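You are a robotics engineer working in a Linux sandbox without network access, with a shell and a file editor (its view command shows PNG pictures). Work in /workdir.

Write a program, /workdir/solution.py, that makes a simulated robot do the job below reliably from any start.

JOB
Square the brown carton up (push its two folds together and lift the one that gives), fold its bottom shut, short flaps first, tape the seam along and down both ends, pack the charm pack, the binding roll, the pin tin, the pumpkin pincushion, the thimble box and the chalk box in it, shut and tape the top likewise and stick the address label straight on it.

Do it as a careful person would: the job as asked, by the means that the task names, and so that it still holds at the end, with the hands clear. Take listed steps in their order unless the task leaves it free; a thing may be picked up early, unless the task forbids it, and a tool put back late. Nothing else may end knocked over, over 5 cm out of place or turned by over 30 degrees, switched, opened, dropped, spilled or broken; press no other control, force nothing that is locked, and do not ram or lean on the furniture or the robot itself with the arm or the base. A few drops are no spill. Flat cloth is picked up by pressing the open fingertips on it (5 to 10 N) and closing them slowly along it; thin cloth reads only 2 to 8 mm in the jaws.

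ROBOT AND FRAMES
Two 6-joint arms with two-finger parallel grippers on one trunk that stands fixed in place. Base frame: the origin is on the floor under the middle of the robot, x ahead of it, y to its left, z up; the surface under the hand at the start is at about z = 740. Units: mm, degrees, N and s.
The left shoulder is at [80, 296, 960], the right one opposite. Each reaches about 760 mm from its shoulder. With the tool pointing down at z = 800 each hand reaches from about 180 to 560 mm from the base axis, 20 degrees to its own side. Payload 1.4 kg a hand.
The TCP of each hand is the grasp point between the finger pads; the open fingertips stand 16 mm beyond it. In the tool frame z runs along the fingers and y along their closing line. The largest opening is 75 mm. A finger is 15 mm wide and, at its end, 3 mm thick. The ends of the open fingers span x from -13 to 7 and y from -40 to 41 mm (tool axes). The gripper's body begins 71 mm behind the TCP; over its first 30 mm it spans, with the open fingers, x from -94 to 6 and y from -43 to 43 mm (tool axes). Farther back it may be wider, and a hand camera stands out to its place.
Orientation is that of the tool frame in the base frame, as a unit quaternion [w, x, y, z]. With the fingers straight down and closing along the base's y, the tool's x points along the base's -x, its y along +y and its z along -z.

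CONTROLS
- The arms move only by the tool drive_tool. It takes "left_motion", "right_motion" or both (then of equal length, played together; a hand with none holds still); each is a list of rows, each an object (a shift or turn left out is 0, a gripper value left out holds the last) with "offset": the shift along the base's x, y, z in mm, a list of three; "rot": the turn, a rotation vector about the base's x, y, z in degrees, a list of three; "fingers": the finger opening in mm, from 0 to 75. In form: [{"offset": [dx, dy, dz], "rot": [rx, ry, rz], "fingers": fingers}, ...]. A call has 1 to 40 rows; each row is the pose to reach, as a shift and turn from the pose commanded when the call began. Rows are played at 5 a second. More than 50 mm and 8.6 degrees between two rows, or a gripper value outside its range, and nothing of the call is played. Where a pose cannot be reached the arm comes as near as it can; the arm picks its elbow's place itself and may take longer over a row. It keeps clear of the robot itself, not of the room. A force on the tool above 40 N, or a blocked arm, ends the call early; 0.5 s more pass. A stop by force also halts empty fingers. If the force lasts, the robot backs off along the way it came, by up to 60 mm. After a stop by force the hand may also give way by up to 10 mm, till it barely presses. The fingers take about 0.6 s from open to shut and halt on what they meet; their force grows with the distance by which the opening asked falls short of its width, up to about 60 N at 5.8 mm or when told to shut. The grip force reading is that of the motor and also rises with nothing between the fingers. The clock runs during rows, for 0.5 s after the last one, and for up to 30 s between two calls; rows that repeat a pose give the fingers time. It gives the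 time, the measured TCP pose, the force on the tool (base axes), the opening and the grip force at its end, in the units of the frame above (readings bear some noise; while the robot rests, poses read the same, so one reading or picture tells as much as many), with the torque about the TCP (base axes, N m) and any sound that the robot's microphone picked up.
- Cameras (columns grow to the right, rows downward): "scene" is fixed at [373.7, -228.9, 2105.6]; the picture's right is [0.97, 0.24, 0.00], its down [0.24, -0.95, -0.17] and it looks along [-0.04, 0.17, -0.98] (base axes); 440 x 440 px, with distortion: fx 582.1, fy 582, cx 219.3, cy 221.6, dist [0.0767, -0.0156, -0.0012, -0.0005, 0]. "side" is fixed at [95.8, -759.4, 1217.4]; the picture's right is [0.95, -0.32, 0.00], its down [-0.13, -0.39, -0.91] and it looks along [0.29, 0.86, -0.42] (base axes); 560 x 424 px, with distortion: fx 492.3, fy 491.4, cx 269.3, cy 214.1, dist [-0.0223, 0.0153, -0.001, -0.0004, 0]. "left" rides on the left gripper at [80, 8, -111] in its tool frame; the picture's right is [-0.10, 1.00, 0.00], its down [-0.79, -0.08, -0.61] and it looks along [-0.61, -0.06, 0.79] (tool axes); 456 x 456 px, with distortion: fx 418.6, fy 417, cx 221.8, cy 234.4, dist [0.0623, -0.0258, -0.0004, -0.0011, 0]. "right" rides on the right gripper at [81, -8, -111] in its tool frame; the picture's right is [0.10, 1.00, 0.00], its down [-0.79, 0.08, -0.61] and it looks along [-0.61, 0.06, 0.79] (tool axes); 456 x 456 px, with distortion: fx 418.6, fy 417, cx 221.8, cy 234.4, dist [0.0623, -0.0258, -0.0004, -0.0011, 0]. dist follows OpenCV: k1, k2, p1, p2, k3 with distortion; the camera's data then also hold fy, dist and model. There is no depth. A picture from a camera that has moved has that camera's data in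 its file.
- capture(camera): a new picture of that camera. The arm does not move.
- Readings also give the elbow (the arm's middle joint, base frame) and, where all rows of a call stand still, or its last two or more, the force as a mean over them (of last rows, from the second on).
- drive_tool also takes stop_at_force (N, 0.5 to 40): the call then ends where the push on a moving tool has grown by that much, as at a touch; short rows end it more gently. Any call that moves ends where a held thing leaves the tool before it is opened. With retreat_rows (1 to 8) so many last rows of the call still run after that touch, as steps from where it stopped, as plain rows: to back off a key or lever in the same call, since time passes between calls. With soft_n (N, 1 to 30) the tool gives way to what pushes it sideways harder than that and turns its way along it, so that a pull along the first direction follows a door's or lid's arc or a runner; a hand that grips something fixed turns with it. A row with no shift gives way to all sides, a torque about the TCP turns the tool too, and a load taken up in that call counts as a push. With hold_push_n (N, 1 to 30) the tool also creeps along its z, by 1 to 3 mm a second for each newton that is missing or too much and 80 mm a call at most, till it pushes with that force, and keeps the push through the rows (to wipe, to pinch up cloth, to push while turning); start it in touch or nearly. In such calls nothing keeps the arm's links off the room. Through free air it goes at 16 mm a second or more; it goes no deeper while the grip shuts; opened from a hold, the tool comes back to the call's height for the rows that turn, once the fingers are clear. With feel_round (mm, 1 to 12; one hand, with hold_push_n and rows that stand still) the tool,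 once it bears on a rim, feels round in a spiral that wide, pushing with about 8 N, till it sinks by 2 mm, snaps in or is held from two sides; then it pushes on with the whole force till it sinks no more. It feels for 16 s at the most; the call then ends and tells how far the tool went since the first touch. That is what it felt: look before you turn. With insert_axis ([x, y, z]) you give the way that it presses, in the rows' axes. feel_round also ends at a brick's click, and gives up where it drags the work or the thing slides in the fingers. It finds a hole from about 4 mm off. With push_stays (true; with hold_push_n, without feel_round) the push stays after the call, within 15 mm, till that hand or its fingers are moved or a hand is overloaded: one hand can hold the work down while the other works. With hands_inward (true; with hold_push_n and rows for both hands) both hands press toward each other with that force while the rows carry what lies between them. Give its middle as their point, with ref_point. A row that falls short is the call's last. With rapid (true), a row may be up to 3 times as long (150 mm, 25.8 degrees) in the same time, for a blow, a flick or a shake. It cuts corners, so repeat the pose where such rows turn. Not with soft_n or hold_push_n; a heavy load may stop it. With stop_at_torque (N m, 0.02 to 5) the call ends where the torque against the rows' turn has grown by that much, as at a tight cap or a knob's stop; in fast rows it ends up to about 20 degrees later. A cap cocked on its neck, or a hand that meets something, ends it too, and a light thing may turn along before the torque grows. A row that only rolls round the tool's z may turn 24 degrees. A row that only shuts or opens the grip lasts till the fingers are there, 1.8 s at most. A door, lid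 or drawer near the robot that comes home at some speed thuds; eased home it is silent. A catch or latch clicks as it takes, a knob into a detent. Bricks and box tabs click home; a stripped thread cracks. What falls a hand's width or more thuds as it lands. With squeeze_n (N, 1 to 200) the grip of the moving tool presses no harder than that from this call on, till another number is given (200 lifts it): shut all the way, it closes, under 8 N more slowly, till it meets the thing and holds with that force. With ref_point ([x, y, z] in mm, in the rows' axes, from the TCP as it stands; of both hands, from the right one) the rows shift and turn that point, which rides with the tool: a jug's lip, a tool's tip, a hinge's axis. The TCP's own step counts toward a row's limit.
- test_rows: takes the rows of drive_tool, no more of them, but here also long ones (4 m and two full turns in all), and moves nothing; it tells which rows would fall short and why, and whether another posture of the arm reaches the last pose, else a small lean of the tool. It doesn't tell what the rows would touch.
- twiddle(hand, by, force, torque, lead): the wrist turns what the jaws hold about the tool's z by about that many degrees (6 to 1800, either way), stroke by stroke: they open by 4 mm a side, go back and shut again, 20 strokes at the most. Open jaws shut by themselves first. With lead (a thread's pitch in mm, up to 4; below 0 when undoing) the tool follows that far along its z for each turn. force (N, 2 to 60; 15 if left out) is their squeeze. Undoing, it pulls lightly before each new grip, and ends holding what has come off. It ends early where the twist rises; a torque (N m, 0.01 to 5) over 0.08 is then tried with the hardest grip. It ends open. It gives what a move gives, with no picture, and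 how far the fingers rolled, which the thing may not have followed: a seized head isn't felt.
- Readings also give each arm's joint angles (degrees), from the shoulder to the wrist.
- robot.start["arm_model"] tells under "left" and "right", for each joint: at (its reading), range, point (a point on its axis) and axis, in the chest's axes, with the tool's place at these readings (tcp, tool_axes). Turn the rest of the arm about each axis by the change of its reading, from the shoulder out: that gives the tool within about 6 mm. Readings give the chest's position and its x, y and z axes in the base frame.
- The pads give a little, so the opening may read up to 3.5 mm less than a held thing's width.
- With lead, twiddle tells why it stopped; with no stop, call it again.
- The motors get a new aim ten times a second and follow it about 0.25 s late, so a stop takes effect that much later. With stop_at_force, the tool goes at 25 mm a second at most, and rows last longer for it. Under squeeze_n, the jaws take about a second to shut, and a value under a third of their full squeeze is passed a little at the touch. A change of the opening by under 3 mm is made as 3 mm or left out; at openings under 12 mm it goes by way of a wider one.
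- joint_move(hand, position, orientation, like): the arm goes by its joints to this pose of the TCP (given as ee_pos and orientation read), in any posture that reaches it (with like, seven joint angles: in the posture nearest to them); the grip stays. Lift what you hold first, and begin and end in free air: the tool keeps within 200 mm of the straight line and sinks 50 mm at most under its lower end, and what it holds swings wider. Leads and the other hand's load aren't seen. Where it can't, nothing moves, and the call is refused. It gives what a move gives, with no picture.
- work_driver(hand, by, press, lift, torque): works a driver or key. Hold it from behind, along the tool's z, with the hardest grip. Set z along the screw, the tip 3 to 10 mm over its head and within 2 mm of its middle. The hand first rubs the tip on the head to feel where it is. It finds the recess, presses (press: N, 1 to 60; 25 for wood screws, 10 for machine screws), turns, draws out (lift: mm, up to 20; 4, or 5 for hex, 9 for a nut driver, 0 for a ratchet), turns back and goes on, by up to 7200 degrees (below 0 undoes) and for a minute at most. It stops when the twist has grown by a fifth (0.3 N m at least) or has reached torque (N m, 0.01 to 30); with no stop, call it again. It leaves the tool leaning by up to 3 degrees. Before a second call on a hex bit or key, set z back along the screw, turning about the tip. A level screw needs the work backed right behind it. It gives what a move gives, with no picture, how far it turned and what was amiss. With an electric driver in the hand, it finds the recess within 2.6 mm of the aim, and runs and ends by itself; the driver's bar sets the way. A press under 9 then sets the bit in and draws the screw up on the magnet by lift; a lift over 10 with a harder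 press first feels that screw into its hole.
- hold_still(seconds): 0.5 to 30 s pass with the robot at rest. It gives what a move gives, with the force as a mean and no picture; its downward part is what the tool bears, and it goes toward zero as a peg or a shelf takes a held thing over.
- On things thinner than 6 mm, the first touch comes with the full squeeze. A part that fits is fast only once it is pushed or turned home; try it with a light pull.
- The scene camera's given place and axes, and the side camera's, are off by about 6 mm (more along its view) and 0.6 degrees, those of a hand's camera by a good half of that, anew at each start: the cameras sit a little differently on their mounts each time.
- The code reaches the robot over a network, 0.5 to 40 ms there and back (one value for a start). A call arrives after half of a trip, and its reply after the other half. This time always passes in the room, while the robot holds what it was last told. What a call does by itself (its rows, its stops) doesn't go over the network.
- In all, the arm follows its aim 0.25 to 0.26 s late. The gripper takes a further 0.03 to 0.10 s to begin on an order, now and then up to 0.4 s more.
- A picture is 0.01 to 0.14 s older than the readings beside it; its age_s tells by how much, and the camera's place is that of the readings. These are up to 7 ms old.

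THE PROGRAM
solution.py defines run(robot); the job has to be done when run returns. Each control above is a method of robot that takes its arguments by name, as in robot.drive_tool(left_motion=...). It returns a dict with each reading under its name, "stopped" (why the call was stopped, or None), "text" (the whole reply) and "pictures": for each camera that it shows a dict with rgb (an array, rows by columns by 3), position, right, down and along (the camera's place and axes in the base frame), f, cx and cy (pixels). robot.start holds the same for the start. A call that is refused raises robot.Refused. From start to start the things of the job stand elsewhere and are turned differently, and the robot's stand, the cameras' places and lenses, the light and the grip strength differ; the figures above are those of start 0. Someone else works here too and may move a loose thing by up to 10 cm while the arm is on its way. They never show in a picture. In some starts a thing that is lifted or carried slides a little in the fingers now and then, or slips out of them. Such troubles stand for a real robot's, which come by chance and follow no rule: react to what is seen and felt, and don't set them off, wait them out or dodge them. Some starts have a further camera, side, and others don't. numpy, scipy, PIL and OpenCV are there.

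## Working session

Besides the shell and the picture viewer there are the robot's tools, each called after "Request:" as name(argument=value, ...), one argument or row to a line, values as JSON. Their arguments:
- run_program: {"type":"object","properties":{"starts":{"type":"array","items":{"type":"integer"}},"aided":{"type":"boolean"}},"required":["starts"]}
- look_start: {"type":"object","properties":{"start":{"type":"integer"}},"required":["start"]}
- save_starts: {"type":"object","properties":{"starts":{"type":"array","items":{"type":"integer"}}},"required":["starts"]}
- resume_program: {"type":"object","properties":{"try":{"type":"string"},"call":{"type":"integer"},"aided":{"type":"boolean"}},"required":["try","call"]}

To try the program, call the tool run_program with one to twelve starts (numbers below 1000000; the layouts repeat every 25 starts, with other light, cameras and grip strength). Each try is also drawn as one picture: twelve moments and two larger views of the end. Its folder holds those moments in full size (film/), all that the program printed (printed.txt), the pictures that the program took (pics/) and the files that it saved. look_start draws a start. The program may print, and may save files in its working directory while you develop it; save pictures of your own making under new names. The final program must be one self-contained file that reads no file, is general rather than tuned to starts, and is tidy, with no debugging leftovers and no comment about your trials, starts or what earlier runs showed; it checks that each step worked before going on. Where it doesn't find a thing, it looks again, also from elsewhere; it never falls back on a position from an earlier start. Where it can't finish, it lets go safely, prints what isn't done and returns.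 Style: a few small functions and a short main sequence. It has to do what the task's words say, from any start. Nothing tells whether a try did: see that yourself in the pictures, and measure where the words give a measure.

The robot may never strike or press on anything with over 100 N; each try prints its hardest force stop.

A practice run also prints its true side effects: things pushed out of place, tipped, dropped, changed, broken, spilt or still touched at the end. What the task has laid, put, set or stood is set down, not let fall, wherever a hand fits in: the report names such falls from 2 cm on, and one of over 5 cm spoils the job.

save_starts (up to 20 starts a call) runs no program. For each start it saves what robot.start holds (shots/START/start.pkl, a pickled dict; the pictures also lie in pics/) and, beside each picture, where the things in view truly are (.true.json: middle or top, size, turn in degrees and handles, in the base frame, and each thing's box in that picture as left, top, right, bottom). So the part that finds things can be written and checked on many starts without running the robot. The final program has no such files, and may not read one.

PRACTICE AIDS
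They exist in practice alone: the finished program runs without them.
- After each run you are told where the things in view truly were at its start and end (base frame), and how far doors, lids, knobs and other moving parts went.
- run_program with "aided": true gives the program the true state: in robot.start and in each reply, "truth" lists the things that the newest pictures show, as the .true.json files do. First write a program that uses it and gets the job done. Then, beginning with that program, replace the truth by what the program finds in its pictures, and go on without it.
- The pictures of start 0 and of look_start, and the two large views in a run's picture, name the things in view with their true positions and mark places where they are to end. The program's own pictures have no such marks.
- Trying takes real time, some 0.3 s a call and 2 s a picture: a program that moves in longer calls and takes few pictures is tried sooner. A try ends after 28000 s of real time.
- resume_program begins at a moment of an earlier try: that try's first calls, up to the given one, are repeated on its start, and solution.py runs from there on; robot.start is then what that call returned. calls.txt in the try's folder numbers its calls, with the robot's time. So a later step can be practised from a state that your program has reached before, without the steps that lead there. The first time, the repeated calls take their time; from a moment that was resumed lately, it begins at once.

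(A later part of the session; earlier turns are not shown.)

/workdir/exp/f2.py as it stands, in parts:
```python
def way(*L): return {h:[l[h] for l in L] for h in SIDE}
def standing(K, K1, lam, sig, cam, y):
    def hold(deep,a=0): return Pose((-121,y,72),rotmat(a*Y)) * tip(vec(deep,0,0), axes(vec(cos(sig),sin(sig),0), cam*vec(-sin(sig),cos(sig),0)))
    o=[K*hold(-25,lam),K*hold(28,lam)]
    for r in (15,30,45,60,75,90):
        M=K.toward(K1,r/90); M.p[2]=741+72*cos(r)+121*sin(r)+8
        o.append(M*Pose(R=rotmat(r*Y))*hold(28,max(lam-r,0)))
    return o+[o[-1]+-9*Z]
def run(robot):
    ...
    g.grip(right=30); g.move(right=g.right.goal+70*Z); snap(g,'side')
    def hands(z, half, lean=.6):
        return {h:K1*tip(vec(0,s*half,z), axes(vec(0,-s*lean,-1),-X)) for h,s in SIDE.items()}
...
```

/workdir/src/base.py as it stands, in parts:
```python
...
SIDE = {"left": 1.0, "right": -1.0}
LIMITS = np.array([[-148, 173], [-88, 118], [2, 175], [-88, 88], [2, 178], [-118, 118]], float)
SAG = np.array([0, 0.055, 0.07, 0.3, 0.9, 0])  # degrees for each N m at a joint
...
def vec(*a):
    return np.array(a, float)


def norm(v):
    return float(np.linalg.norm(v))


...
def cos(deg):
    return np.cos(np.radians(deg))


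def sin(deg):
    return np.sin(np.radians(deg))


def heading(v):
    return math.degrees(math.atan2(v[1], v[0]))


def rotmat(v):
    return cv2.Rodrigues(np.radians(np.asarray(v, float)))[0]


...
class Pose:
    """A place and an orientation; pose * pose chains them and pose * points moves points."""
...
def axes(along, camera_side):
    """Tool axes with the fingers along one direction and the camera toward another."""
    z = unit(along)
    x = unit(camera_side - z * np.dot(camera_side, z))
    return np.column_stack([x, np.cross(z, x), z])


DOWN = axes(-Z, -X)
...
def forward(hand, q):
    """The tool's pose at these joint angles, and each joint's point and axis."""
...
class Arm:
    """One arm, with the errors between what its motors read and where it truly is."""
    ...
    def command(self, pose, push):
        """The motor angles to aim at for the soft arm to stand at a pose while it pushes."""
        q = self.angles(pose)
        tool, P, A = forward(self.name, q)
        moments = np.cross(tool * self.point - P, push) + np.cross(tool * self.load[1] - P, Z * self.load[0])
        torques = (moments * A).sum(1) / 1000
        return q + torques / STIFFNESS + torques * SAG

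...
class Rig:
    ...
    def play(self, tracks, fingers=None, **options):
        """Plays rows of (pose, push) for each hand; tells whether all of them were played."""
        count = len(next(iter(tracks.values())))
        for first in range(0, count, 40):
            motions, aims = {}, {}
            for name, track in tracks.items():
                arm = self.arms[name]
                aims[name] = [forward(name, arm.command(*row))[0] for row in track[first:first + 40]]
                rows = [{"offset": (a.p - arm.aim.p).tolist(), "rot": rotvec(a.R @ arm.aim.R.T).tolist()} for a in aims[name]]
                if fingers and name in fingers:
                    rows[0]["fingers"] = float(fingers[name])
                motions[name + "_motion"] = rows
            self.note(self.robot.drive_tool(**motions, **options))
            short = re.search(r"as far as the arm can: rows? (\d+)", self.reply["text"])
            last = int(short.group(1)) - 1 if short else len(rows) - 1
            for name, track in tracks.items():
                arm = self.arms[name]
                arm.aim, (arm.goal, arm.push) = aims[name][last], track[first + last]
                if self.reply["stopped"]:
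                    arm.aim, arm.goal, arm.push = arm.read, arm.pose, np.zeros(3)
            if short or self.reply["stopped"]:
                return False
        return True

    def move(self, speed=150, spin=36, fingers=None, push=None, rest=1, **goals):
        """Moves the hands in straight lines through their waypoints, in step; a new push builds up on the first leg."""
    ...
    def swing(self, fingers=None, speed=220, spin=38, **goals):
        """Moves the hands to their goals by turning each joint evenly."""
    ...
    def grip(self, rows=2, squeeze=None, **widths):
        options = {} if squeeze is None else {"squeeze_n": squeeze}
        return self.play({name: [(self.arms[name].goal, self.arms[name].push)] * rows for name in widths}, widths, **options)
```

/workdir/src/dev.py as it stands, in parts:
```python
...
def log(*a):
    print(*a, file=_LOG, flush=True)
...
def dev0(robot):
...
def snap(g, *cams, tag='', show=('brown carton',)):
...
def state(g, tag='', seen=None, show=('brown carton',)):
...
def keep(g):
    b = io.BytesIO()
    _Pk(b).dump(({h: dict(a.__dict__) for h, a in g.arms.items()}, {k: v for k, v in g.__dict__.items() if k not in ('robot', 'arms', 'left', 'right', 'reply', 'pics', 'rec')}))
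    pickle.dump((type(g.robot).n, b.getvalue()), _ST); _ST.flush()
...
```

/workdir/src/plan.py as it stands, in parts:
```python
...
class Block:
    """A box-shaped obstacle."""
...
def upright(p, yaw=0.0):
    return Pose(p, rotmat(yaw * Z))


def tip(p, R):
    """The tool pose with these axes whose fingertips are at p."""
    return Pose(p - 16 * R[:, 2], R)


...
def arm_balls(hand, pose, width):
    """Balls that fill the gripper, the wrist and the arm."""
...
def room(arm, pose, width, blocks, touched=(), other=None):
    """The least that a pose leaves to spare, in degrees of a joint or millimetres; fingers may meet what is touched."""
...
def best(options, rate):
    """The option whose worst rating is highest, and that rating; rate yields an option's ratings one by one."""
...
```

```bash
cd /workdir && cat > pl3.py <<'E'
exec(open('src/base.py').read()+open('src/plan.py').read())
def poses(K,sig,cam,lam,y):
    def hold(deep,a): return Pose((-121,y,72),rotmat(a*Y))*tip(vec(deep,0,0), axes(vec(cos(sig),sin(sig),0), cam*vec(-sin(sig),cos(sig),0)))
    K1=K*Pose((0,0,48),rotmat(90*Y))
    return [K*hold(25,lam),K1*hold(-15,-22),K*hold(-15,lam),K*Pose((-50,0,70),rotmat(68*Y))*hold(28,0)]
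H=range(-45,61,15)
print(' '*18,' '.join('%11d'%h for h in H))
for lam in (20,35):
  a=Arm('right')
  for c in((350,-30),(420,-60),(480,-60),(340,-160),(400,-160),(480,-160),(340,-270),(400,-270),(480,-270)):
    row=[]
    for yaw in H:
        K=upright((*c,813),yaw)
        fl=[Block(K*Pose((-82,-100,0)),(70,4,140)),Block(K*Pose((-82,100,0)),(70,4,140))]
        trunk=[Block(Pose((0,0,450)),(220,900,900)),Block(Pose((-30,0,1200)),(60,60,900))]
        o,r=best(itertools.product(range(-60,61,15),(1,-1),(lam,),(0,40)),lambda o:(room(a,p,30,trunk+fl*(k%2==0)) for k,p in enumerate(poses(K,*o))))
        row.append('%11s'%('%d:%d%s'%(r,o[0],'+-'[o[1]<0]) if r>0 else '.'))
    print('%5s %12s'%(lam,c),' '.join(row))
E
python3 pl3.py
```

```text
                           -45         -30         -15           0          15          30          45          60
   20   (350, -30)       0:30-       0:30-       2:15-           .           .           .       7:45+      13:15+
   20   (420, -60)      18:45-      20:30-      22:30-      19:15-       11:0-     10:-15-      10:15+       14:0+
   20   (480, -60)      25:45-      26:45-      27:30-      18:30-       8:60-        1:0+      8:-60+     13:-15+
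   20  (340, -160)       1:15-           .       0:15-           .           .       7:45+      15:15+       18:0+
   20  (400, -160)      17:45-      21:30-      19:15-       12:0-      4:-15-      10:30+      17:15+       18:0+
   20  (480, -160)      28:45-      25:30-      22:15-       12:0-      9:-15-       8:15+       15:0+     25:-15+
   20  (340, -270)       5:15-      3:-15-       0:15-           .       6:45+       7:30+       4:15+      5:-15+
   20  (400, -270)      19:30-      18:15-     17:-15-      9:-15-      14:30+      17:15+       18:0+     17:-15+
   20  (480, -270)      25:30-      26:15-       15:0-     11:-15-      13:15+       17:0+     23:-15+     23:-30+
   35   (350, -30)      25:30-      19:30-      25:15-       12:0-      12:15-        5:0-      13:30+      19:15+
   35   (420, -60)      29:45-      33:30-      28:30-      26:15-      17:15-     16:-15-      16:15+       19:0+
   35   (480, -60)      30:30-      38:30-      34:30-      21:30-      17:60-        1:0+     16:-60+     21:-15+
   35  (340, -160)      19:15-      20:15-       18:0-      6:-15-        2:0-       9:30+      18:15+       23:0+
   35  (400, -160)      29:30-      31:15-      30:15-       22:0-     16:-15-      14:30+      19:15+       23:0+
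   35  (480, -160)      34:30-      30:30-      26:15-      18:15-     15:-15-       16:0+     20:-15+     28:-15+
   35  (340, -270)      30:15-       20:0-       20:0-       7:45+      14:30+       17:0+       20:0+     23:-15+
   35  (400, -270)      31:15-      24:15-       22:0-     16:-15-      15:15+       19:0+       22:0+     31:-15+
   35  (480, -270)      28:15-      26:15-       19:0-     15:-15-      16:15+       21:0+     29:-15+     35:-30+
```

```bash
cd /workdir && python3 - <<'E'
s=open('exp/f2.py').read()
a=s.index('def standing'); b=s.index("    def hands(z")
s=s[:a]+'''def standing(K, K1, lam, sig, cam):
    def hold(deep,a=0,up=0): return Pose((-121,0,72),rotmat(a*Y)) * tip(vec(deep,0,up), axes(vec(cos(sig),sin(sig),0), cam*vec(-sin(sig),cos(sig),0)))
    def tilted(M,r,foot): return M*Pose(foot,rotmat(r*Y))*Pose((-121,0,72))
    f0,f1=vec(121,0,-72),vec(-72,0,-121)
    return [K*hold(-20,lam,8),K*hold(25,lam,10),tilted(K,lam/2,f0)*hold(27,lam/2,23),tilted(K,lam,f0)*hold(28),tilted(K,lam,f0+15*Z)*hold(28),
      tilted(K1,70,f1+15*Z)*hold(28),tilted(K1,70,f1+Z)*hold(28),tilted(K1,90,f1)*hold(22,-20,-5),tilted(K1,90,f1)*hold(22,-20,-5)+50*Z]
def run(robot):
    g = dev0(robot)
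    K=upright((386,-28,813),-3); K1=upright((400,-70,861),15)
    o,r=best(itertools.product((30,),range(-30,76,15),(1,-1)),lambda o:(room(g.right,p,30,[],[Block(K,(102,204,144))] if k<2 else ()) for k,p in enumerate(standing(K,K1,*o))))
    log(o,r)
    if r<2: return
    P=standing(K,K1,*o)
    g.swing(right=P[0]+70*Z,fingers=dict(right=50))
    g.move(right=P[:2],speed=80); snap(g,'side',tag='under')
    g.move(right=P[2:4],speed=60); state(g,'hooked')
    g.grip(rows=4,right=0,squeeze=30); state(g,'gripped')
    for p in P[4:7]: g.move(right=p,speed=80); state(g)
    snap(g,'side')
    g.grip(right=35); g.move(right=P[7:],speed=60); snap(g,'side')
'''+s[b:]
open('exp/f2.py','w').write(s)
E
./mk exp/f2.py @020:50
```

```text
runs/020_start0
```

Request:
resume_program(
  try="020_start0",
  call=50,
  aided=true,
)

```text
start 0: the program ran to its end; ended at 187 s after 29 calls; force stops 0; side effects: none; picture: runs/021_start0/film.png
truly, at the start (base frame, mm): brown carton middle [348.0, -25.0, 742.0], turned -90.0 degrees; charm pack middle [253.0, 155.0, 752.0], turned -90.0 degrees; brown carton inside top [303.0, -25.0, 813.0], turned -90.0 degrees; binding roll middle [266.0, 282.0, 759.0], turned 173.0 degrees; pin tin middle [343.0, 155.0, 750.0], turned -90.0 degrees; pumpkin pincushion middle [458.0, 222.0, 756.0], turned -61.0 degrees; thimble box middle [541.0, 300.0, 756.0], turned -100.0 degrees; chalk box middle [433.0, 312.0, 750.0], turned -172.0 degrees; address label middle [531.0, 205.0, 815.0], turned -90.0 degrees; brown carton left bottom flap middle [266.0, 5.0, 748.0], turned to 0.0 degrees (shut 90.0, open 0.0); brown carton front bottom flap middle [262.0, -25.0, 742.0], turned to 0.0 degrees (shut 90.0,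 open 0.0); brown carton left wall middle [348.0, 5.0, 748.0], turned to 2.0 degrees (shut 90.0, open 0.0); brown carton back bottom flap middle [262.0, -165.0, 751.0], turned to 0.0 degrees (shut 90.0, open 0.0); brown carton left top flap middle [430.0, 5.0, 748.0], turned to 0.0 degrees (shut 90.0, open 0.0); brown carton back wall middle [348.0, -165.0, 751.0], turned to 178.0 degrees (shut 90.0, open 0.0); brown carton front top flap middle [434.0, -25.0, 742.0], turned to 0.0 degrees (shut 90.0, open 0.0)
truly, at the end (base frame, mm): brown carton middle [376.0, -158.0, 861.0], turned -63.0 degrees; charm pack middle [253.0, 161.0, 752.0], turned -90.0 degrees; brown carton inside top [440.0, -125.0, 906.0], turned -63.0 degrees; binding roll middle [266.0, 282.0, 759.0], turned 173.0 degrees; pin tin middle [343.0, 155.0, 750.0], turned -90.0 degrees; pumpkin pincushion middle [458.0, 222.0, 756.0], turned -61.0 degrees; thimble box middle [541.0, 300.0, 756.0], turned -100.0 degrees; chalk box middle [433.0, 312.0, 750.0], turned -172.0 degrees; address label middle [531.0, 205.0, 815.0], turned -90.0 degrees; brown carton left bottom flap middle [396.0, -38.0, 944.0], turned to 1.5 degrees (shut 90.0, open 0.0); brown carton front bottom flap middle [376.0, -158.0, 948.0], turned to 0.0 degrees (shut 90.0, open 0.0); brown carton left wall middle [396.0, -37.0, 861.0], turned to 87.0 degrees (shut 90.0, open 0.0); brown carton back bottom flap middle [508.0, -98.0, 948.0], turned to -1.5 degrees (shut 90.0, open 0.0); brown carton back wall middle [507.0, -98.0, 861.0], turned to 93.0 degrees (shut 90.0, open 0.0); brown carton right bottom flap middle [488.0, -219.0, 944.0], turned to -0.0 degrees (shut 90.0, open 0.0); brown carton right wall middle [488.0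, -219.0, 861.0], turned to 87.0 degrees (shut 90.0, open 0.0)
truly, parts that move: brown carton left bottom flap turns from 90 (shut) to 0 (open) degrees: 0 at the start, 0 to 1.6 on the way, 1.5 at the end; brown carton front bottom flap turns from 90 (shut) to 0 (open) degrees: 0 at the start, 0 to 0.1 on the way, 0 at the end; brown carton left wall turns from 90 (shut) to 0 (open) degrees: 2 at the start, 2 to 91.3 on the way, 87 at the end; brown carton back bottom flap turns from 90 (shut) to 0 (open) degrees: 0 at the start, -2.5 to 2.4 on the way, -1.5 at the end; brown carton left top flap turns from 90 (shut) to 0 (open) degrees: 0 at the start, 0 to 1.3 on the way, 1.3 at the end; brown carton back wall turns from 90 (shut) to 0 (open) degrees: 178 at the start, 88.7 to 178 on the way, 93 at the end; brown carton front top flap turns from 90 (shut) to 0 (open) degrees: 0 at the start, 0 to 1.3 on the way, 1.3 at the end; brown carton back top flap turns from 90 (shut) to 0 (open) degrees: 0 at the start, 0 to 0 on the way, 0 at the end
```

```bash
cd /workdir && ./lg && ./crop '*side' 160 40 300 300 1 5
```

```text
runs/021_start0/
(30, 30, -1) 20.737403941271253
#53 under l [325 260 906] e[0 0 0] F[-1 0 0] w0 | r [279 -30 889] e[0 0 1] F[-2 0 2] w50 
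#54 hooked l [325 260 906] e[0 0 0] F[0 0 0] w0 | r [380 -35 978] e[-1 1 -2] F[0 0 -2] w50 carton[405 -23 787] y-94 t23 BW=94 LW=85 RW=85
#55 gripped l [325 260 906] e[0 0 0] F[-1 1 0] w0 | r [381 -36 977] e[0 0 -3] F[0 1 0] w3 carton[397 -22 801] y-95 t30
#56  l [325 260 906] e[0 0 0] F[-1 0 -1] w0 | r [379 -38 983] e[-2 -2 -12] F[-1 1 -1] w3 carton[393 -28 806] y-95 t30
#57  l [325 260 906] e[0 0 0] F[0 0 0] w0 | r [385 -83 1015] e[-3 -2 -4] F[-2 -1 -2] w3 carton[290 -94 864] y-77 t67 BB=-2
#58  l [325 260 906] e[0 0 0] F[0 0 0] w0 | r [387 -83 1004] e[-1 -1 0] F[1 1 2] w3 carton[292 -94 855] y-76 t68 BB=-1
#59  l [325 260 906] e[0 0 0] F[0 0 0] w0 | r [387 -83 1004] e[-1 -1 0] F[1 1 2] w3 
#62  l [325 260 906] e[0 0 0] F[0 0 0] w0 | r [469 -60 1024] e[-1 -1 1] F[-1 0 0] w35 carton[332 -88 861] y-77 t90 BW=95
  #63 drive_tool None ['right hand out of reach, approached as far as the arm can: row 7 (row 7: joint 4 at its end (1 is at the shoulder); short by 5.0 mm and 3.0 degrees)']
  #64 drive_tool None ['right hand out of reach, approached as far as the arm can: row 2 (row 2: joint 4 at its end (1 is at the shoulder); short by 3.0 mm and 3.0 degrees)']
  #65 drive_tool None ['right hand out of reach, approached as far as the arm can: row 4 (row 4: joint 4 at its end (1 is at the shoulder); short by 4.0 mm and 4.0 degrees)']
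#65 f0 l [366 111 969] e[1 0 -1] F[-1 0 0] w0 | r [446 -163 992] e[1 11 0] F[1 1 1] w0 
#66 f20 l [375 22 975] e[-1 2 0] F[0 1 -1] w0 | r [425 -148 977] e[1 12 3] F[1 0 0] w0 carton[334 -97 861] y-77 t90 LW=84 RW=84
  #67 drive_tool None ['right hand out of reach, approached as far as the arm can: row 3 (row 3: joint 4 at its end (1 is at the shoulder); short by 10.0 mm and 0.0 degrees)']
#67 f-20 l [367 46 974] e[-1 -1 -1] F[4 -1 1] w0 | r [428 -165 979] e[-3 23 4] F[0 0 -1] w0 
#68 f40 l [379 5 967] e[-1 2 1] F[0 1 0] w0 | r [417 -123 966] e[-2 20 0] F[1 0 1] w0 carton[ 338 -115  861] y-76 t90
#69 f-10 l [368 47 974] e[0 0 -1] F[2 0 0] w0 | r [429 -165 978] e[-3 22 3] F[0 0 0] w0 
#70 f65 l [385 -10 952] e[0 2 3] F[1 0 2] w0 | r [414 -107 949] e[-1 21 0] F[2 0 1] w0 carton[ 342 -133  862] y-75 t90 BW=94 LW=85 RW=85
#71 f0 l [371 37 975] e[0 -1 -2] F[3 -2 1] w0 | r [426 -155 981] e[-3 23 4] F[-1 0 0] w0 carton[ 342 -133  861] y-75 t90
#72 f90 l [387 -18 928] e[1 1 3] F[2 -1 1] w0 | r [425 -101 942] e[11 21 17] F[2 -2 5] w0 carton[ 352 -147  866] y-74 t92 BB=-1 BW=88 LW=91
#73 f20 l [377 19 973] e[1 -1 -2] F[1 0 0] w0 | r [421 -138 977] e[-4 22 2] F[-1 0 -1] w0 carton[ 346 -142  861] y-74 t90 BW=91 LW=88 RW=88
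#74 f115 l [384 -14 902] e[-1 1 0] F[0 1 0] w0 | r [430 -99 921] e[16 26 19] F[1 -1 4] w0 carton[ 367 -137  881] y-74 t99
#75 f50 l [381 -4 957] e[-1 -1 -3] F[0 0 -1] w0 | r [414 -113 961] e[-4 24 1] F[0 0 0] w0 carton[ 376 -158  861] y-63 t90 BW=93 LW=87 RW=87
#76 f135 l [382 -7 887] e[-1 -1 2] F[0 -1 0] w0 | r [415 -111 892] e[-3 24 7] F[0 0 1] w0 
#77  l [382 -7 887] e[-1 -1 2] F[0 -1 0] w0 | r [415 -111 892] e[-3 24 7] F[0 0 1] w0 
#78 f60 l [382 -11 949] e[-1 -1 -4] F[0 0 -1] w0 | r [411 -107 951] e[-5 24 -2] F[0 0 0] w0 RW=87
#79  l [382 -11 949] e[-1 -1 -4] F[0 0 -1] w0 | r [411 -107 951] e[-5 24 -2] F[0 0 0] w0 
```

View /workdir/v/a.png

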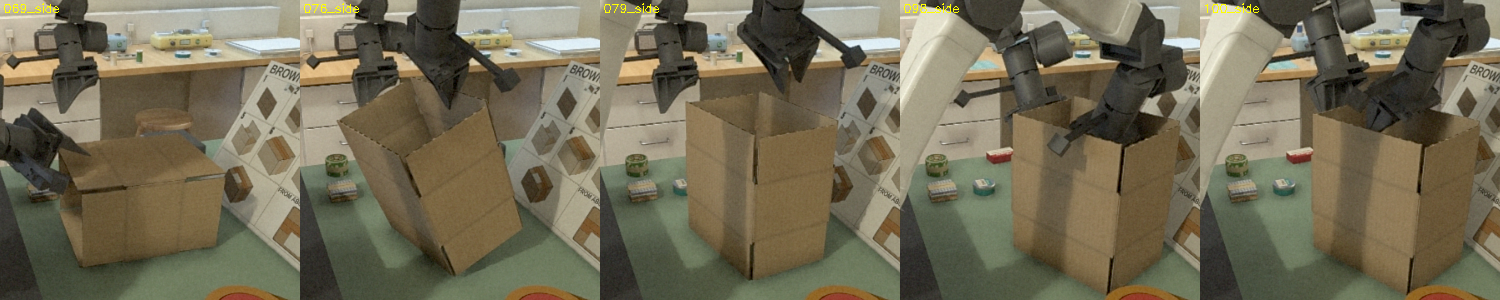

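```bash
cd /workdir
cat > exp/f3.py <<'E'

def way(*L): return {h:[l[h] for l in L] for h in SIDE}
def run(robot):
    g = dev0(robot)
    K1=upright((403,-77,861),13)
    def hands(z, half, lean=.45):
        return {h:K1*tip(vec(0,s*half,z), axes(vec(.3 if s<0 else 0,-s*lean,-1),-X)) for h,s in SIDE.items()}
    def flap(a,r=62): return hands(47+r*cos(a)+3*sin(a),100-r*sin(a)+4*cos(a))
    g.move(left=g.left.goal+100*Z)
    g.swing(**hands(150,125),fingers=dict(right=0))
    g.move(**flap(-20))
    for a in (0,20,-15,40,-10,65,0,90,20,115,40,135,50):
        b=getattr(g,'a',-20); g.a=a
        g.move(**way(*[flap(x,62 if x<30 else 50) for x in np.linspace(b,a,5)[1:]]),speed=50); state(g,'f%d'%a)
        if a in(90,135): snap(g,'side')
    snap(g,'side')
    keep(g)
E
./mk exp/f3.py @021:62
```

```text
runs/021_start0
```

Request:
resume_program(
  try="021_start0",
  call=62,
  aided=true,
)

```text
start 0: the program ran to its end; ended at 191 s after 19 calls; force stops 0; side effects: order carton left bottom is still touched; order carton right bottom is still touched; picture: runs/022_start0/film.png
truly, at the start (base frame, mm): brown carton middle [348.0, -25.0, 742.0], turned -90.0 degrees; charm pack middle [253.0, 155.0, 752.0], turned -90.0 degrees; brown carton inside top [303.0, -25.0, 813.0], turned -90.0 degrees; binding roll middle [266.0, 282.0, 759.0], turned 173.0 degrees; pin tin middle [343.0, 155.0, 750.0], turned -90.0 degrees; pumpkin pincushion middle [458.0, 222.0, 756.0], turned -61.0 degrees; thimble box middle [541.0, 300.0, 756.0], turned -100.0 degrees; chalk box middle [433.0, 312.0, 750.0], turned -172.0 degrees; address label middle [531.0, 205.0, 815.0], turned -90.0 degrees; brown carton left bottom flap middle [266.0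, 5.0, 748.0], turned to 0.0 degrees (shut 90.0, open 0.0); brown carton front bottom flap middle [262.0, -25.0, 742.0], turned to 0.0 degrees (shut 90.0, open 0.0); brown carton left wall middle [348.0, 5.0, 748.0], turned to 2.0 degrees (shut 90.0, open 0.0); brown carton back bottom flap middle [262.0, -165.0, 751.0], turned to 0.0 degrees (shut 90.0, open 0.0); brown carton left top flap middle [430.0, 5.0, 748.0], turned to 0.0 degrees (shut 90.0, open 0.0); brown carton back wall middle [348.0, -165.0, 751.0], turned to 178.0 degrees (shut 90.0, open 0.0); brown carton front top flap middle [434.0, -25.0, 742.0], turned to 0.0 degrees (shut 90.0, open 0.0)
truly, at the end (base frame, mm): brown carton middle [337.0, -106.0, 861.0], turned -77.0 degrees; charm pack middle [253.0, 161.0, 752.0], turned -90.0 degrees; brown carton inside top [407.0, -90.0, 906.0], turned -77.0 degrees; binding roll middle [266.0, 282.0, 759.0], turned 173.0 degrees; pin tin middle [343.0, 155.0, 750.0], turned -90.0 degrees; pumpkin pincushion middle [458.0, 222.0, 756.0], turned -61.0 degrees; thimble box middle [541.0, 300.0, 756.0], turned -100.0 degrees; chalk box middle [433.0, 312.0, 750.0], turned -172.0 degrees; address label middle [531.0, 205.0, 815.0], turned -90.0 degrees; brown carton left bottom flap middle [389.0, -16.0, 934.0], turned to 42.8 degrees (shut 90.0, open 0.0); brown carton right bottom flap middle [424.0, -159.0, 923.0], turned to 65.4 degrees (shut 90.0, open 0.0); brown carton front bottom flap middle [336.0, -106.0, 948.0], turned to -1.5 degrees (shut 90.0, open 0.0); brown carton back bottom flap middle [478.0, -77.0, 948.0], turned to -1.5 degrees (shut 90.0, open 0.0); brown carton left wall middle [384.0, 8.0, 861.0], turned to 88.4 degrees (shut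 90.0, open 0.0); brown carton right wall middle [430.0, -191.0, 861.0], turned to 88.4 degrees (shut 90.0, open 0.0); brown carton back wall middle [478.0, -77.0, 861.0], turned to 91.6 degrees (shut 90.0, open 0.0)
truly, parts that move: brown carton left bottom flap turns from 90 (shut) to 0 (open) degrees: 0 at the start, 0 to 70.3 on the way, 42.8 at the end; brown carton front bottom flap turns from 90 (shut) to 0 (open) degrees: 0 at the start, -1.8 to 0 on the way, -1.5 at the end; brown carton left wall turns from 90 (shut) to 0 (open) degrees: 2 at the start, 2 to 92.8 on the way, 88.4 at the end; brown carton back bottom flap turns from 90 (shut) to 0 (open) degrees: 0 at the start, -3.4 to 0 on the way, -1.5 at the end; brown carton left top flap turns from 90 (shut) to 0 (open) degrees: 0 at the start, 0 to 1.3 on the way, 1.3 at the end; brown carton back wall turns from 90 (shut) to 0 (open) degrees: 178 at the start, 87.2 to 178 on the way, 91.6 at the end; brown carton front top flap turns from 90 (shut) to 0 (open) degrees: 0 at the start, 0 to 0 on the way, 0 at the end; brown carton back top flap turns from 90 (shut) to 0 (open) degrees: 0 at the start, 0 to 0 on the way, 0 at the end
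```

```bash
cd /workdir && ./lg && ./crop '*side' 160 40 300 300 1.2 3
```

```text
runs/022_start0/
#66 f0 l [380 32 985] e[2 2 0] F[-4 1 -2] w0 | r [425 -186 982] e[1 -1 -2] F[-2 0 -1] w0 carton[331 -87 861] y-77 t90 LW=84 RW=84
#67 f20 l [381 19 983] e[-2 9 1] F[-2 4 1] w0 | r [422 -175 982] e[4 -10 0] F[2 -3 2] w0 LB=11 RB=10
#68 f-15 l [374 46 979] e[-1 0 -2] F[-1 -1 0] w0 | r [427 -201 981] e[0 0 0] F[0 0 -1] w0 carton[331 -88 861] y-77 t90
#69 f40 l [382 15 967] e[-3 16 4] F[0 4 4] w0 | r [424 -170 965] e[8 -17 3] F[1 -4 3] w0 carton[332 -87 861] y-77 t90 LB=20 RB=19
#70 f-10 l [376 41 981] e[0 0 -2] F[1 0 0] w0 | r [425 -195 984] e[-1 1 1] F[-1 -1 -1] w0 carton[329 -90 861] y-74 t90 BW=94 LB=7 LW=85 RB=6 RW=85
#71 f65 l [387 -7 958] e[-2 9 11] F[-2 4 4] w0 | r [424 -157 954] e[11 -18 8] F[2 -5 5] w0 carton[330 -90 861] y-74 t90 BB=-1 FB=-1 LB=50 RB=43
#72 f0 l [378 31 983] e[0 0 -2] F[0 0 -1] w0 | r [423 -186 985] e[-1 0 0] F[-1 0 -1] w0 carton[325 -88 861] y-76 t90 LB=23 RB=19
#73 f90 l [393 -19 949] e[3 3 23] F[-1 3 9] w0 | r [418 -137 942] e[7 -4 17] F[1 -2 6] w0 carton[330 -89 861] y-76 t90 BB=-3 BW=93 LB=65 LW=86 RB=72 RW=86
#74  l [393 -19 949] e[3 3 23] F[-1 3 9] w0 | r [418 -137 942] e[7 -4 17] F[1 -2 6] w0 
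#75 f20 l [382 10 978] e[-1 0 -4] F[0 0 0] w0 | r [419 -163 981] e[0 2 0] F[-2 0 -1] w0 carton[326 -88 861] y-76 t90 BB=-1 LB=32 RB=35
#76 f115 l [404 -18 944] e[15 1 39] F[-2 5 12] w0 | r [425 -134 919] e[13 1 15] F[2 -1 4] w0 carton[342 -90 861] y-76 t91 BW=91 LB=68 LW=88 RB=101 RW=88
#77 f40 l [388 -4 965] e[2 -2 2] F[1 -1 1] w0 | r [416 -153 959] e[0 0 -3] F[0 0 -2] w0 carton[329 -91 861] y-76 t90 BB=-1 BW=93 LB=43 LW=86 RB=51 RW=86
#78 f135 l [413 -25 940] e[26 -14 50] F[-1 4 13] w0 | r [419 -138 900] e[5 7 11] F[0 1 3] w0 carton[ 351 -105  862] y-78 t91 BW=87 LB=70 LW=92 RB=114 RW=92
#79  l [413 -25 940] e[26 -14 50] F[-1 4 13] w0 | r [419 -138 900] e[5 7 11] F[0 1 3] w0 
#80 f50 l [388 -10 957] e[1 -2 -1] F[0 0 0] w0 | r [414 -144 955] e[-1 3 -1] F[0 0 0] w0 carton[ 337 -106  861] y-77 t90 BB=-1 BW=91 LB=42 LW=88 RB=65 RW=88
#81  l [388 -10 957] e[1 -2 -1] F[0 0 0] w0 | r [414 -144 955] e[-1 3 -1] F[0 0 0] w0 
```

View /workdir/v/a.png

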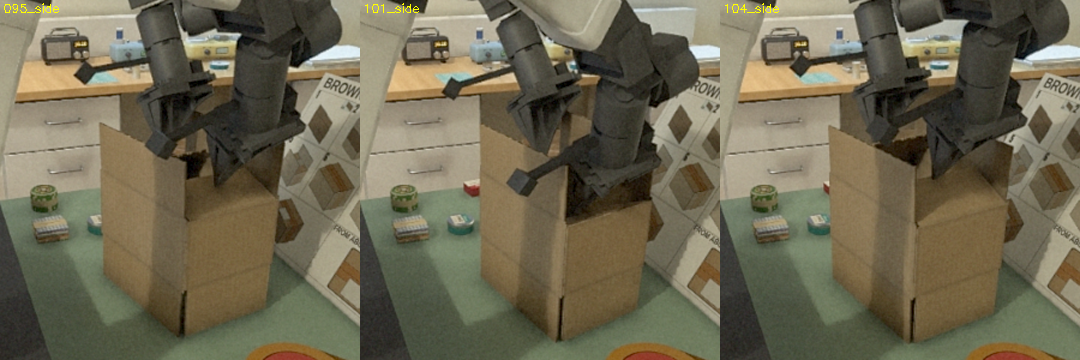

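```bash
cd /workdir
cat > exp/lib1.py <<'E'

def way(*L): return {h:[l[h] for l in L] for h in SIDE}
def attitudes(hand, p, tilts=(10,25,40,55), turns=range(-90,91,30), rolls=range(-90,91,30)):
    az = heading(p - vec(60,300*SIDE[hand],0))
    return [rotmat((az+t)*Z) @ rotmat(-a*Y) @ rotmat((r-t)*Z) @ DOWN for a in tilts for t in turns for r in rolls]
def hinge(rim, d):
    """frame on a flap's crease: x outward, z up; d = 0, 180 long flaps; 90, 270 short"""
    return rim * upright((0,0,0), d) * Pose((101,0,-4) if d % 180 else (71,0,0))
def flap(rim, d, a): return hinge(rim,d) * Pose(R=rotmat(-a*Y))
def flap_block(rim, d, a): return Block(flap(rim,d,a)*Pose(35*Z), (4, 136 if d % 180 else 196, 70))
def pair(g, spots, scenes, width=0):
    """spots: hand -> points; scenes: per point (blocks, touched)"""
    good={}
    for h in SIDE:
        r=[(best([R],lambda R:(room(g.arms[h],tip(p,R),width,*s) for p,s in zip(spots[h],scenes)))[1],k,R) for k,R in enumerate(attitudes(h,spots[h][0]))]
        good[h]=[(v,R,arm_balls(h,tip(spots[h][-1],R),width)) for v,k,R in sorted(r,reverse=True)[:60]]
    def rate(o):
        yield o[0][0]; yield o[1][0]
        (p,r),(q,s)=o[0][2],o[1][2]
        yield (np.linalg.norm(p[:,None]-q,axis=2)-r[:,None]-s).min()*.5
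    o,r=best(itertools.product(good['left'],good['right']),rate)
    return dict(left=o[0][1],right=o[1][1]),r
def fold_pair(g, rim, ds, others, end, M):
    def rad(a): return np.interp(a,(0,90),(60,42))
    def spot(d,a,off): return flap(rim,d,a)*vec(5,off*(1 if d==ds['left'] else -1),rad(a))
    A=(-15,0,30,60,end)
    scenes=[([flap_block(rim,d+90,others) for d in ds.values()] if others<45 else [],[flap_block(rim,d,max(a,0)) for d in ds.values()]+[Block(rim*Pose(-58*Z),(144,204,100))]) for a in A]
    r,off,R=max(((r,off,R) for off in (-40,0,40) for R,r in [pair(g,{h:[spot(d,a,off) for a in A] for h,d in ds.items()},scenes)]),key=lambda x:x[0])
    log('fold',r,off,[(R[h][:,2],R[h][:,0]) for h in R])
    def at(a,dz=0): return {h:tip(spot(d,a,off)+dz*Z,R[h]) for h,d in ds.items()}
    g.swing(**at(-20,40),fingers=dict(left=0,right=0)); g.move(**way(at(-20),at(0)),speed=80)
    for a0,a1 in((0,30),(30,60),(60,end)):
        g.play({h:[(at(a)[h],-flap(rim,d,a).R[:,0]*min(a/15,1)*M/rad(a)) for a in np.linspace(a0,a1,7)[1:]] for h,d in ds.items()}); state(g,'a%d'%a1)
    snap(g,'side')
    g.move(**way(at(end),at(60),at(30,10),at(0,50)),speed=100); state(g,'free')
def crease(g, rim, d, hand='right'):
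    a=g.arms[hand]; H=hinge(rim,d); w=50
    def poses(off,lean,nod,cam):
        R=rotmat(lean*Y)@rotmat(nod*X)@axes(-Z,cam*Y)
        return [H*Pose(vec(x,off,z)-R@vec(0,w/2*np.sign(-R[0,1]),16),R) for x,z in((-38,70),(-38,40),(-43,0),(-41,-41))]
    B=[flap_block(rim,d+90,0),flap_block(rim,d-90,0)]
    o,r=best(itertools.product(range(-50,51,5),(0,),(-10,-5,0,5,10),(1,-1)),lambda o:(room(a,p,w,B) for p in poses(*o)[::-1]))
    log('crease',o,r); P=poses(*o)
    g.swing(**{hand:P[0]+20*Z},fingers={hand:w}); g.move(**{hand:P[1]},speed=80)
    g.move(**{hand:P[2]},push={hand:-6*Z},speed=50); state(g,'90')
    g.move(**{hand:P[3]},push={hand:-7*Z},speed=50,rest=8); snap(g,'side',tag='135')
    g.move(**{hand:[P[2],P[1],P[0]+20*Z]}); state(g,'out')
E
cat > exp/f4.py <<'E'
def run(robot):
    g = dev0(robot)
    rim=upright((403,-77,912),13)
    g.move(left=g.left.goal+100*Z)
    fold_pair(g,rim,dict(left=90,right=270),0,95,260)
    g.move(left=g.left.goal+vec(-50,180,0))
    crease(g,rim,270); crease(g,rim,90)
    g.move(right=g.right.goal+-150*Y); snap(g,'side')
    keep(g)
E
./mk exp/lib1.py exp/f4.py @021:62
```

```text
runs/021_start0
```

Request:
resume_program(
  try="021_start0",
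  call=62,
  aided=true,
)

```text
start 0: the program ran to its end; ended at 193 s after 23 calls; force stops 0; side effects: none; picture: runs/023_start0/film.png
truly, at the start (base frame, mm): brown carton middle [348.0, -25.0, 742.0], turned -90.0 degrees; charm pack middle [253.0, 155.0, 752.0], turned -90.0 degrees; brown carton inside top [303.0, -25.0, 813.0], turned -90.0 degrees; binding roll middle [266.0, 282.0, 759.0], turned 173.0 degrees; pin tin middle [343.0, 155.0, 750.0], turned -90.0 degrees; pumpkin pincushion middle [458.0, 222.0, 756.0], turned -61.0 degrees; thimble box middle [541.0, 300.0, 756.0], turned -100.0 degrees; chalk box middle [433.0, 312.0, 750.0], turned -172.0 degrees; address label middle [531.0, 205.0, 815.0], turned -90.0 degrees; brown carton left bottom flap middle [266.0, 5.0, 748.0], turned to 0.0 degrees (shut 90.0, open 0.0); brown carton front bottom flap middle [262.0, -25.0, 742.0], turned to 0.0 degrees (shut 90.0, open 0.0); brown carton left wall middle [348.0, 5.0, 748.0], turned to 2.0 degrees (shut 90.0, open 0.0); brown carton back bottom flap middle [262.0, -165.0, 751.0], turned to 0.0 degrees (shut 90.0, open 0.0); brown carton left top flap middle [430.0, 5.0, 748.0], turned to 0.0 degrees (shut 90.0, open 0.0); brown carton back wall middle [348.0, -165.0, 751.0], turned to 178.0 degrees (shut 90.0, open 0.0); brown carton front top flap middle [434.0, -25.0, 742.0], turned to 0.0 degrees (shut 90.0, open 0.0)
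truly, at the end (base frame, mm): brown carton middle [333.0, -95.0, 861.0], turned -75.0 degrees; charm pack middle [253.0, 161.0, 752.0], turned -90.0 degrees; brown carton inside top [403.0, -77.0, 906.0], turned -75.0 degrees; binding roll middle [266.0, 282.0, 759.0], turned 173.0 degrees; pin tin middle [343.0, 155.0, 750.0], turned -90.0 degrees; pumpkin pincushion middle [458.0, 222.0, 756.0], turned -61.0 degrees; thimble box middle [541.0, 300.0, 756.0], turned -100.0 degrees; chalk box middle [433.0, 312.0, 750.0], turned -172.0 degrees; address label middle [531.0, 205.0, 815.0], turned -90.0 degrees; brown carton front bottom flap middle [332.0, -95.0, 948.0], turned to -1.5 degrees (shut 90.0, open 0.0); brown carton right bottom flap middle [424.0, -151.0, 930.0], turned to 52.4 degrees (shut 90.0, open 0.0); brown carton right wall middle [430.0, -179.0, 861.0], turned to 86.6 degrees (shut 90.0, open 0.0); brown carton back bottom flap middle [475.0, -66.0, 947.0], turned to -1.5 degrees (shut 90.0, open 0.0); brown carton left bottom flap middle [383.0, -8.0, 931.0], turned to 49.3 degrees (shut 90.0, open 0.0); brown carton back wall middle [474.0, -66.0, 861.0], turned to 93.4 degrees (shut 90.0, open 0.0); brown carton left wall middle [377.0, 18.0, 861.0], turned to 86.6 degrees (shut 90.0, open 0.0)
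truly, parts that move: brown carton left bottom flap turns from 90 (shut) to 0 (open) degrees: 0 at the start, 0 to 98.5 on the way, 49.3 at the end; brown carton front bottom flap turns from 90 (shut) to 0 (open) degrees: 0 at the start, -2.6 to 0 on the way, -1.5 at the end; brown carton left wall turns from 90 (shut) to 0 (open) degrees: 2 at the start, 2 to 87.4 on the way, 86.6 at the end; brown carton back bottom flap turns from 90 (shut) to 0 (open) degrees: 0 at the start, -3.5 to 0 on the way, -1.5 at the end; brown carton left top flap turns from 90 (shut) to 0 (open) degrees: 0 at the start, 0 to 1.3 on the way, 1.2 at the end; brown carton back wall turns from 90 (shut) to 0 (open) degrees: 178 at the start, 92.5 to 178 on the way, 93.4 at the end; brown carton front top flap turns from 90 (shut) to 0 (open) degrees: 0 at the start, -6.8 to 0.8 on the way, -6.8 at the end; brown carton right bottom flap turns from 90 (shut) to 0 (open) degrees: -0 at the start, -0 to 103.6 on the way, 52.4 at the end
```

```bash
cd /workdir && ./lg && ./crop '*side' 160 40 300 300 1.2 4
```

```text
runs/023_start0/
fold 20.281688907478753 0 [(array([ 0.5, -0.4, -0.8]), array([-0.6, -0.8, -0. ])), (array([ 0.4,  0.1, -0.9]), array([-0.9, -0.2, -0.4]))]
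#66 a30 l [376 9 966] e[-1 3 -4] F[0 4 2] w0 | r [414 -150 974] e[0 6 2] F[1 -4 3] w0 carton[327 -92 861] y-74 t90 LB=29 LW=84 RB=34 RW=84
#67 a60 l [379 -9 949] e[-2 2 0] F[-1 3 6] w0 | r [410 -133 954] e[0 6 3] F[0 -3 5] w0 carton[328 -94 861] y-74 t90 BB=-3 BW=94 FB=-2 LB=57 LW=85 RB=62 RW=85
#68 a95 l [381 -11 918] e[-1 2 -3] F[1 -3 5] w0 | r [407 -132 917] e[-3 4 -6] F[1 2 3] w0 carton[327 -97 861] y-74 t90 BB=-1 BW=92 FB=-1 LB=98 LW=87 RB=103 RW=87
#69  l [381 -11 918] e[-1 2 -3] F[1 -3 5] w0 | r [407 -132 917] e[-3 4 -6] F[1 2 3] w0 
#70 free l [371 35 1027] e[-1 2 -3] F[-1 0 -2] w0 | r [420 -182 1031] e[-1 0 -2] F[-4 0 -3] w0 carton[330 -99 861] y-74 t90 BW=93 LB=49 LW=86 RB=52 RW=86
crease (-40, 0, 10, -1) 7.883403762670159
#74 90 l [323 212 1030] e[2 0 0] F[0 0 0] w0 | r [380 -165 930] e[0 2 6] F[3 2 12] w50 carton[331 -99 861] y-74 t90 BW=92 RB=90 RW=87
#76 135 l [323 212 1030] e[2 -1 0] F[0 -1 1] w0 | r [400 -167 923] e[20 3 40] F[-2 -1 25] w50 carton[354 -98 862] y-74 t90 RB=94
#77 out l [323 212 1030] e[2 0 0] F[0 0 0] w0 | r [380 -173 1014] e[-1 -1 1] F[-1 0 -1] w50 carton[333 -98 861] y-75 t90 LW=87 RB=52
crease (45, 0, -10, 1) 3.3072073470632652
  #78 drive_tool None ['right hand out of reach, approached as far as the arm can: row 5 (row 5: joint 4 at its end (1 is at the shoulder); short by 24.0 mm and 0.0 degrees)']
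#80 90 l [323 212 1030] e[1 0 -1] F[0 0 0] w0 | r [348 -20 931] e[10 -13 8] F[0 0 9] w51 carton[335 -93 865] y-74 t90 FT=-6 LB=58
#82 135 l [323 212 1030] e[1 0 -1] F[0 0 0] w0 | r [347 20 916] e[10 25 33] F[-4 3 15] w50 carton[336 -56 883] y-75 t91 BW=93 LB=71 LW=86
#83 out l [323 212 1030] e[1 0 -1] F[0 -1 1] w0 | r [346 -24 1014] e[10 -22 0] F[0 0 0] w50 carton[333 -95 861] y-75 t90 LB=49 RW=86
#85  l [323 212 1030] e[1 0 -1] F[1 0 1] w0 | r [349 -174 1012] e[12 -22 -2] F[1 1 1] w50 
```

View /workdir/v/a.png

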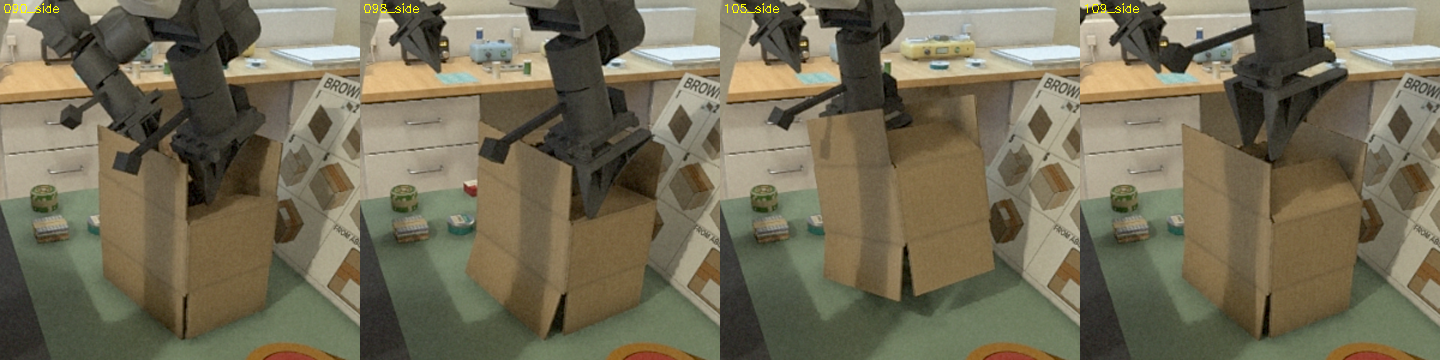

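```bash
cd /workdir && python3 - <<'E'
s=open('src/base.py').read()
s=s.replace('''                aims[name] = [forward(name, arm.command(*row))[0] for row in track[first:first + 40]]
''','''                angles = [np.clip(arm.command(*row), *LIMITS.T) for row in track[first:first + 40]]
                aims[name] = [forward(name, q)[0] for q in angles]
''').replace("[2, 175], [-88","[20, 175], [-88")
open('src/base.py','w').write(s)
s=open('exp/lib1.py').read()
s=s[:s.index('def crease')]
s=s.replace("A=(-15,0,30,60,end)","A=(-15,0,30,60,90,end)").replace("((0,30),(30,60),(60,end))","((0,30),(30,60),(60,90),(90,end))").replace("way(at(end),at(60)","way(at(end),at(90),at(60)").replace("np.interp(a,(0,90),(60,42))","np.interp(a,(0,90),(60,45))")
s=s.replace("+[Block(rim*Pose(-58*Z),(144,204,100))]","+[flap_block(rim,d,180) for d in (0,90,180,270)]").replace("spots[h][-1],R),width","spots[h][-2],R),width").replace("tilts=(10,25,40,55)","tilts=(10,22,34,46,58)").replace("rolls=range(-90,91,30)","rolls=range(-100,101,20)")
open('exp/lib1.py','w').write(s)
E
cat > exp/f4.py <<'E'
def run(robot):
    g = dev0(robot)
    rim=upright((403,-77,912),13)
    g.move(left=g.left.goal+100*Z)
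    fold_pair(g,rim,dict(left=90,right=270),0,135,260)
    rim=upright((399,-78,912),15)
    fold_pair(g,rim,dict(left=0,right=180),90,91,370)
    snap(g,'side')
    keep(g)
E
./mk exp/lib1.py exp/f4.py @021:62
```

```text
runs/021_start0
```

Request:
resume_program(
  try="021_start0",
  call=62,
  aided=true,
)

```text
start 0: the program ran to its end; ended at 191 s after 18 calls; force stops 0; side effects: none; picture: runs/024_start0/film.png
truly, at the start (base frame, mm): brown carton middle [348.0, -25.0, 742.0], turned -90.0 degrees; charm pack middle [253.0, 155.0, 752.0], turned -90.0 degrees; brown carton inside top [303.0, -25.0, 813.0], turned -90.0 degrees; binding roll middle [266.0, 282.0, 759.0], turned 173.0 degrees; pin tin middle [343.0, 155.0, 750.0], turned -90.0 degrees; pumpkin pincushion middle [458.0, 222.0, 756.0], turned -61.0 degrees; thimble box middle [541.0, 300.0, 756.0], turned -100.0 degrees; chalk box middle [433.0, 312.0, 750.0], turned -172.0 degrees; address label middle [531.0, 205.0, 815.0], turned -90.0 degrees; brown carton left bottom flap middle [266.0, 5.0, 748.0], turned to 0.0 degrees (shut 90.0, open 0.0); brown carton front bottom flap middle [262.0, -25.0, 742.0], turned to 0.0 degrees (shut 90.0, open 0.0); brown carton left wall middle [348.0, 5.0, 748.0], turned to 2.0 degrees (shut 90.0, open 0.0); brown carton back bottom flap middle [262.0, -165.0, 751.0], turned to 0.0 degrees (shut 90.0, open 0.0); brown carton left top flap middle [430.0, 5.0, 748.0], turned to 0.0 degrees (shut 90.0, open 0.0); brown carton back wall middle [348.0, -165.0, 751.0], turned to 178.0 degrees (shut 90.0, open 0.0); brown carton front top flap middle [434.0, -25.0, 742.0], turned to 0.0 degrees (shut 90.0, open 0.0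)
truly, at the end (base frame, mm): brown carton middle [369.0, -70.0, 861.0], turned -90.0 degrees; charm pack middle [253.0, 161.0, 752.0], turned -90.0 degrees; brown carton inside top [441.0, -69.0, 906.0], turned -90.0 degrees; binding roll middle [266.0, 282.0, 759.0], turned 173.0 degrees; pin tin middle [343.0, 155.0, 750.0], turned -90.0 degrees; pumpkin pincushion middle [458.0, 222.0, 756.0], turned -61.0 degrees; thimble box middle [541.0, 300.0, 756.0], turned -100.0 degrees; chalk box middle [433.0, 312.0, 750.0], turned -172.0 degrees; address label middle [531.0, 205.0, 815.0], turned -90.0 degrees; brown carton front bottom flap middle [370.0, -70.0, 948.0], turned to 0.8 degrees (shut 90.0, open 0.0); brown carton left bottom flap middle [439.0, -6.0, 913.0], turned to 81.7 degrees (shut 90.0, open 0.0); brown carton back bottom flap middle [512.0, -75.0, 948.0], turned to 1.0 degrees (shut 90.0, open 0.0); brown carton left wall middle [441.0, 30.0, 861.0], turned to 87.4 degrees (shut 90.0, open 0.0); brown carton right bottom flap middle [443.0, -140.0, 918.0], turned to 74.3 degrees (shut 90.0, open 0.0); brown carton back wall middle [513.0, -75.0, 861.0], turned to 92.6 degrees (shut 90.0, open 0.0); brown carton right wall middle [442.0, -174.0, 861.0], turned to 87.4 degrees (shut 90.0, open 0.0)
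truly, parts that move: brown carton left bottom flap turns from 90 (shut) to 0 (open) degrees: 0 at the start, 0 to 157.6 on the way, 81.7 at the end; brown carton front bottom flap turns from 90 (shut) to 0 (open) degrees: 0 at the start, -1.1 to 4.8 on the way, 0.8 at the end; brown carton left wall turns from 90 (shut) to 0 (open) degrees: 2 at the start, 2 to 87.4 on the way, 87.4 at the end; brown carton back bottom flap turns from 90 (shut) to 0 (open) degrees: 0 at the start, -1.3 to 1 on the way, 1 at the end; brown carton left top flap turns from 90 (shut) to 0 (open) degrees: 0 at the start, 0 to 1.3 on the way, 1.3 at the end; brown carton back wall turns from 90 (shut) to 0 (open) degrees: 178 at the start, 92.6 to 178 on the way, 92.6 at the end; brown carton front top flap turns from 90 (shut) to 0 (open) degrees: 0 at the start, 0 to 1.2 on the way, 0.4 at the end; brown carton right bottom flap turns from 90 (shut) to 0 (open) degrees: -0 at the start, -0 to 144.8 on the way, 74.3 at the end
```

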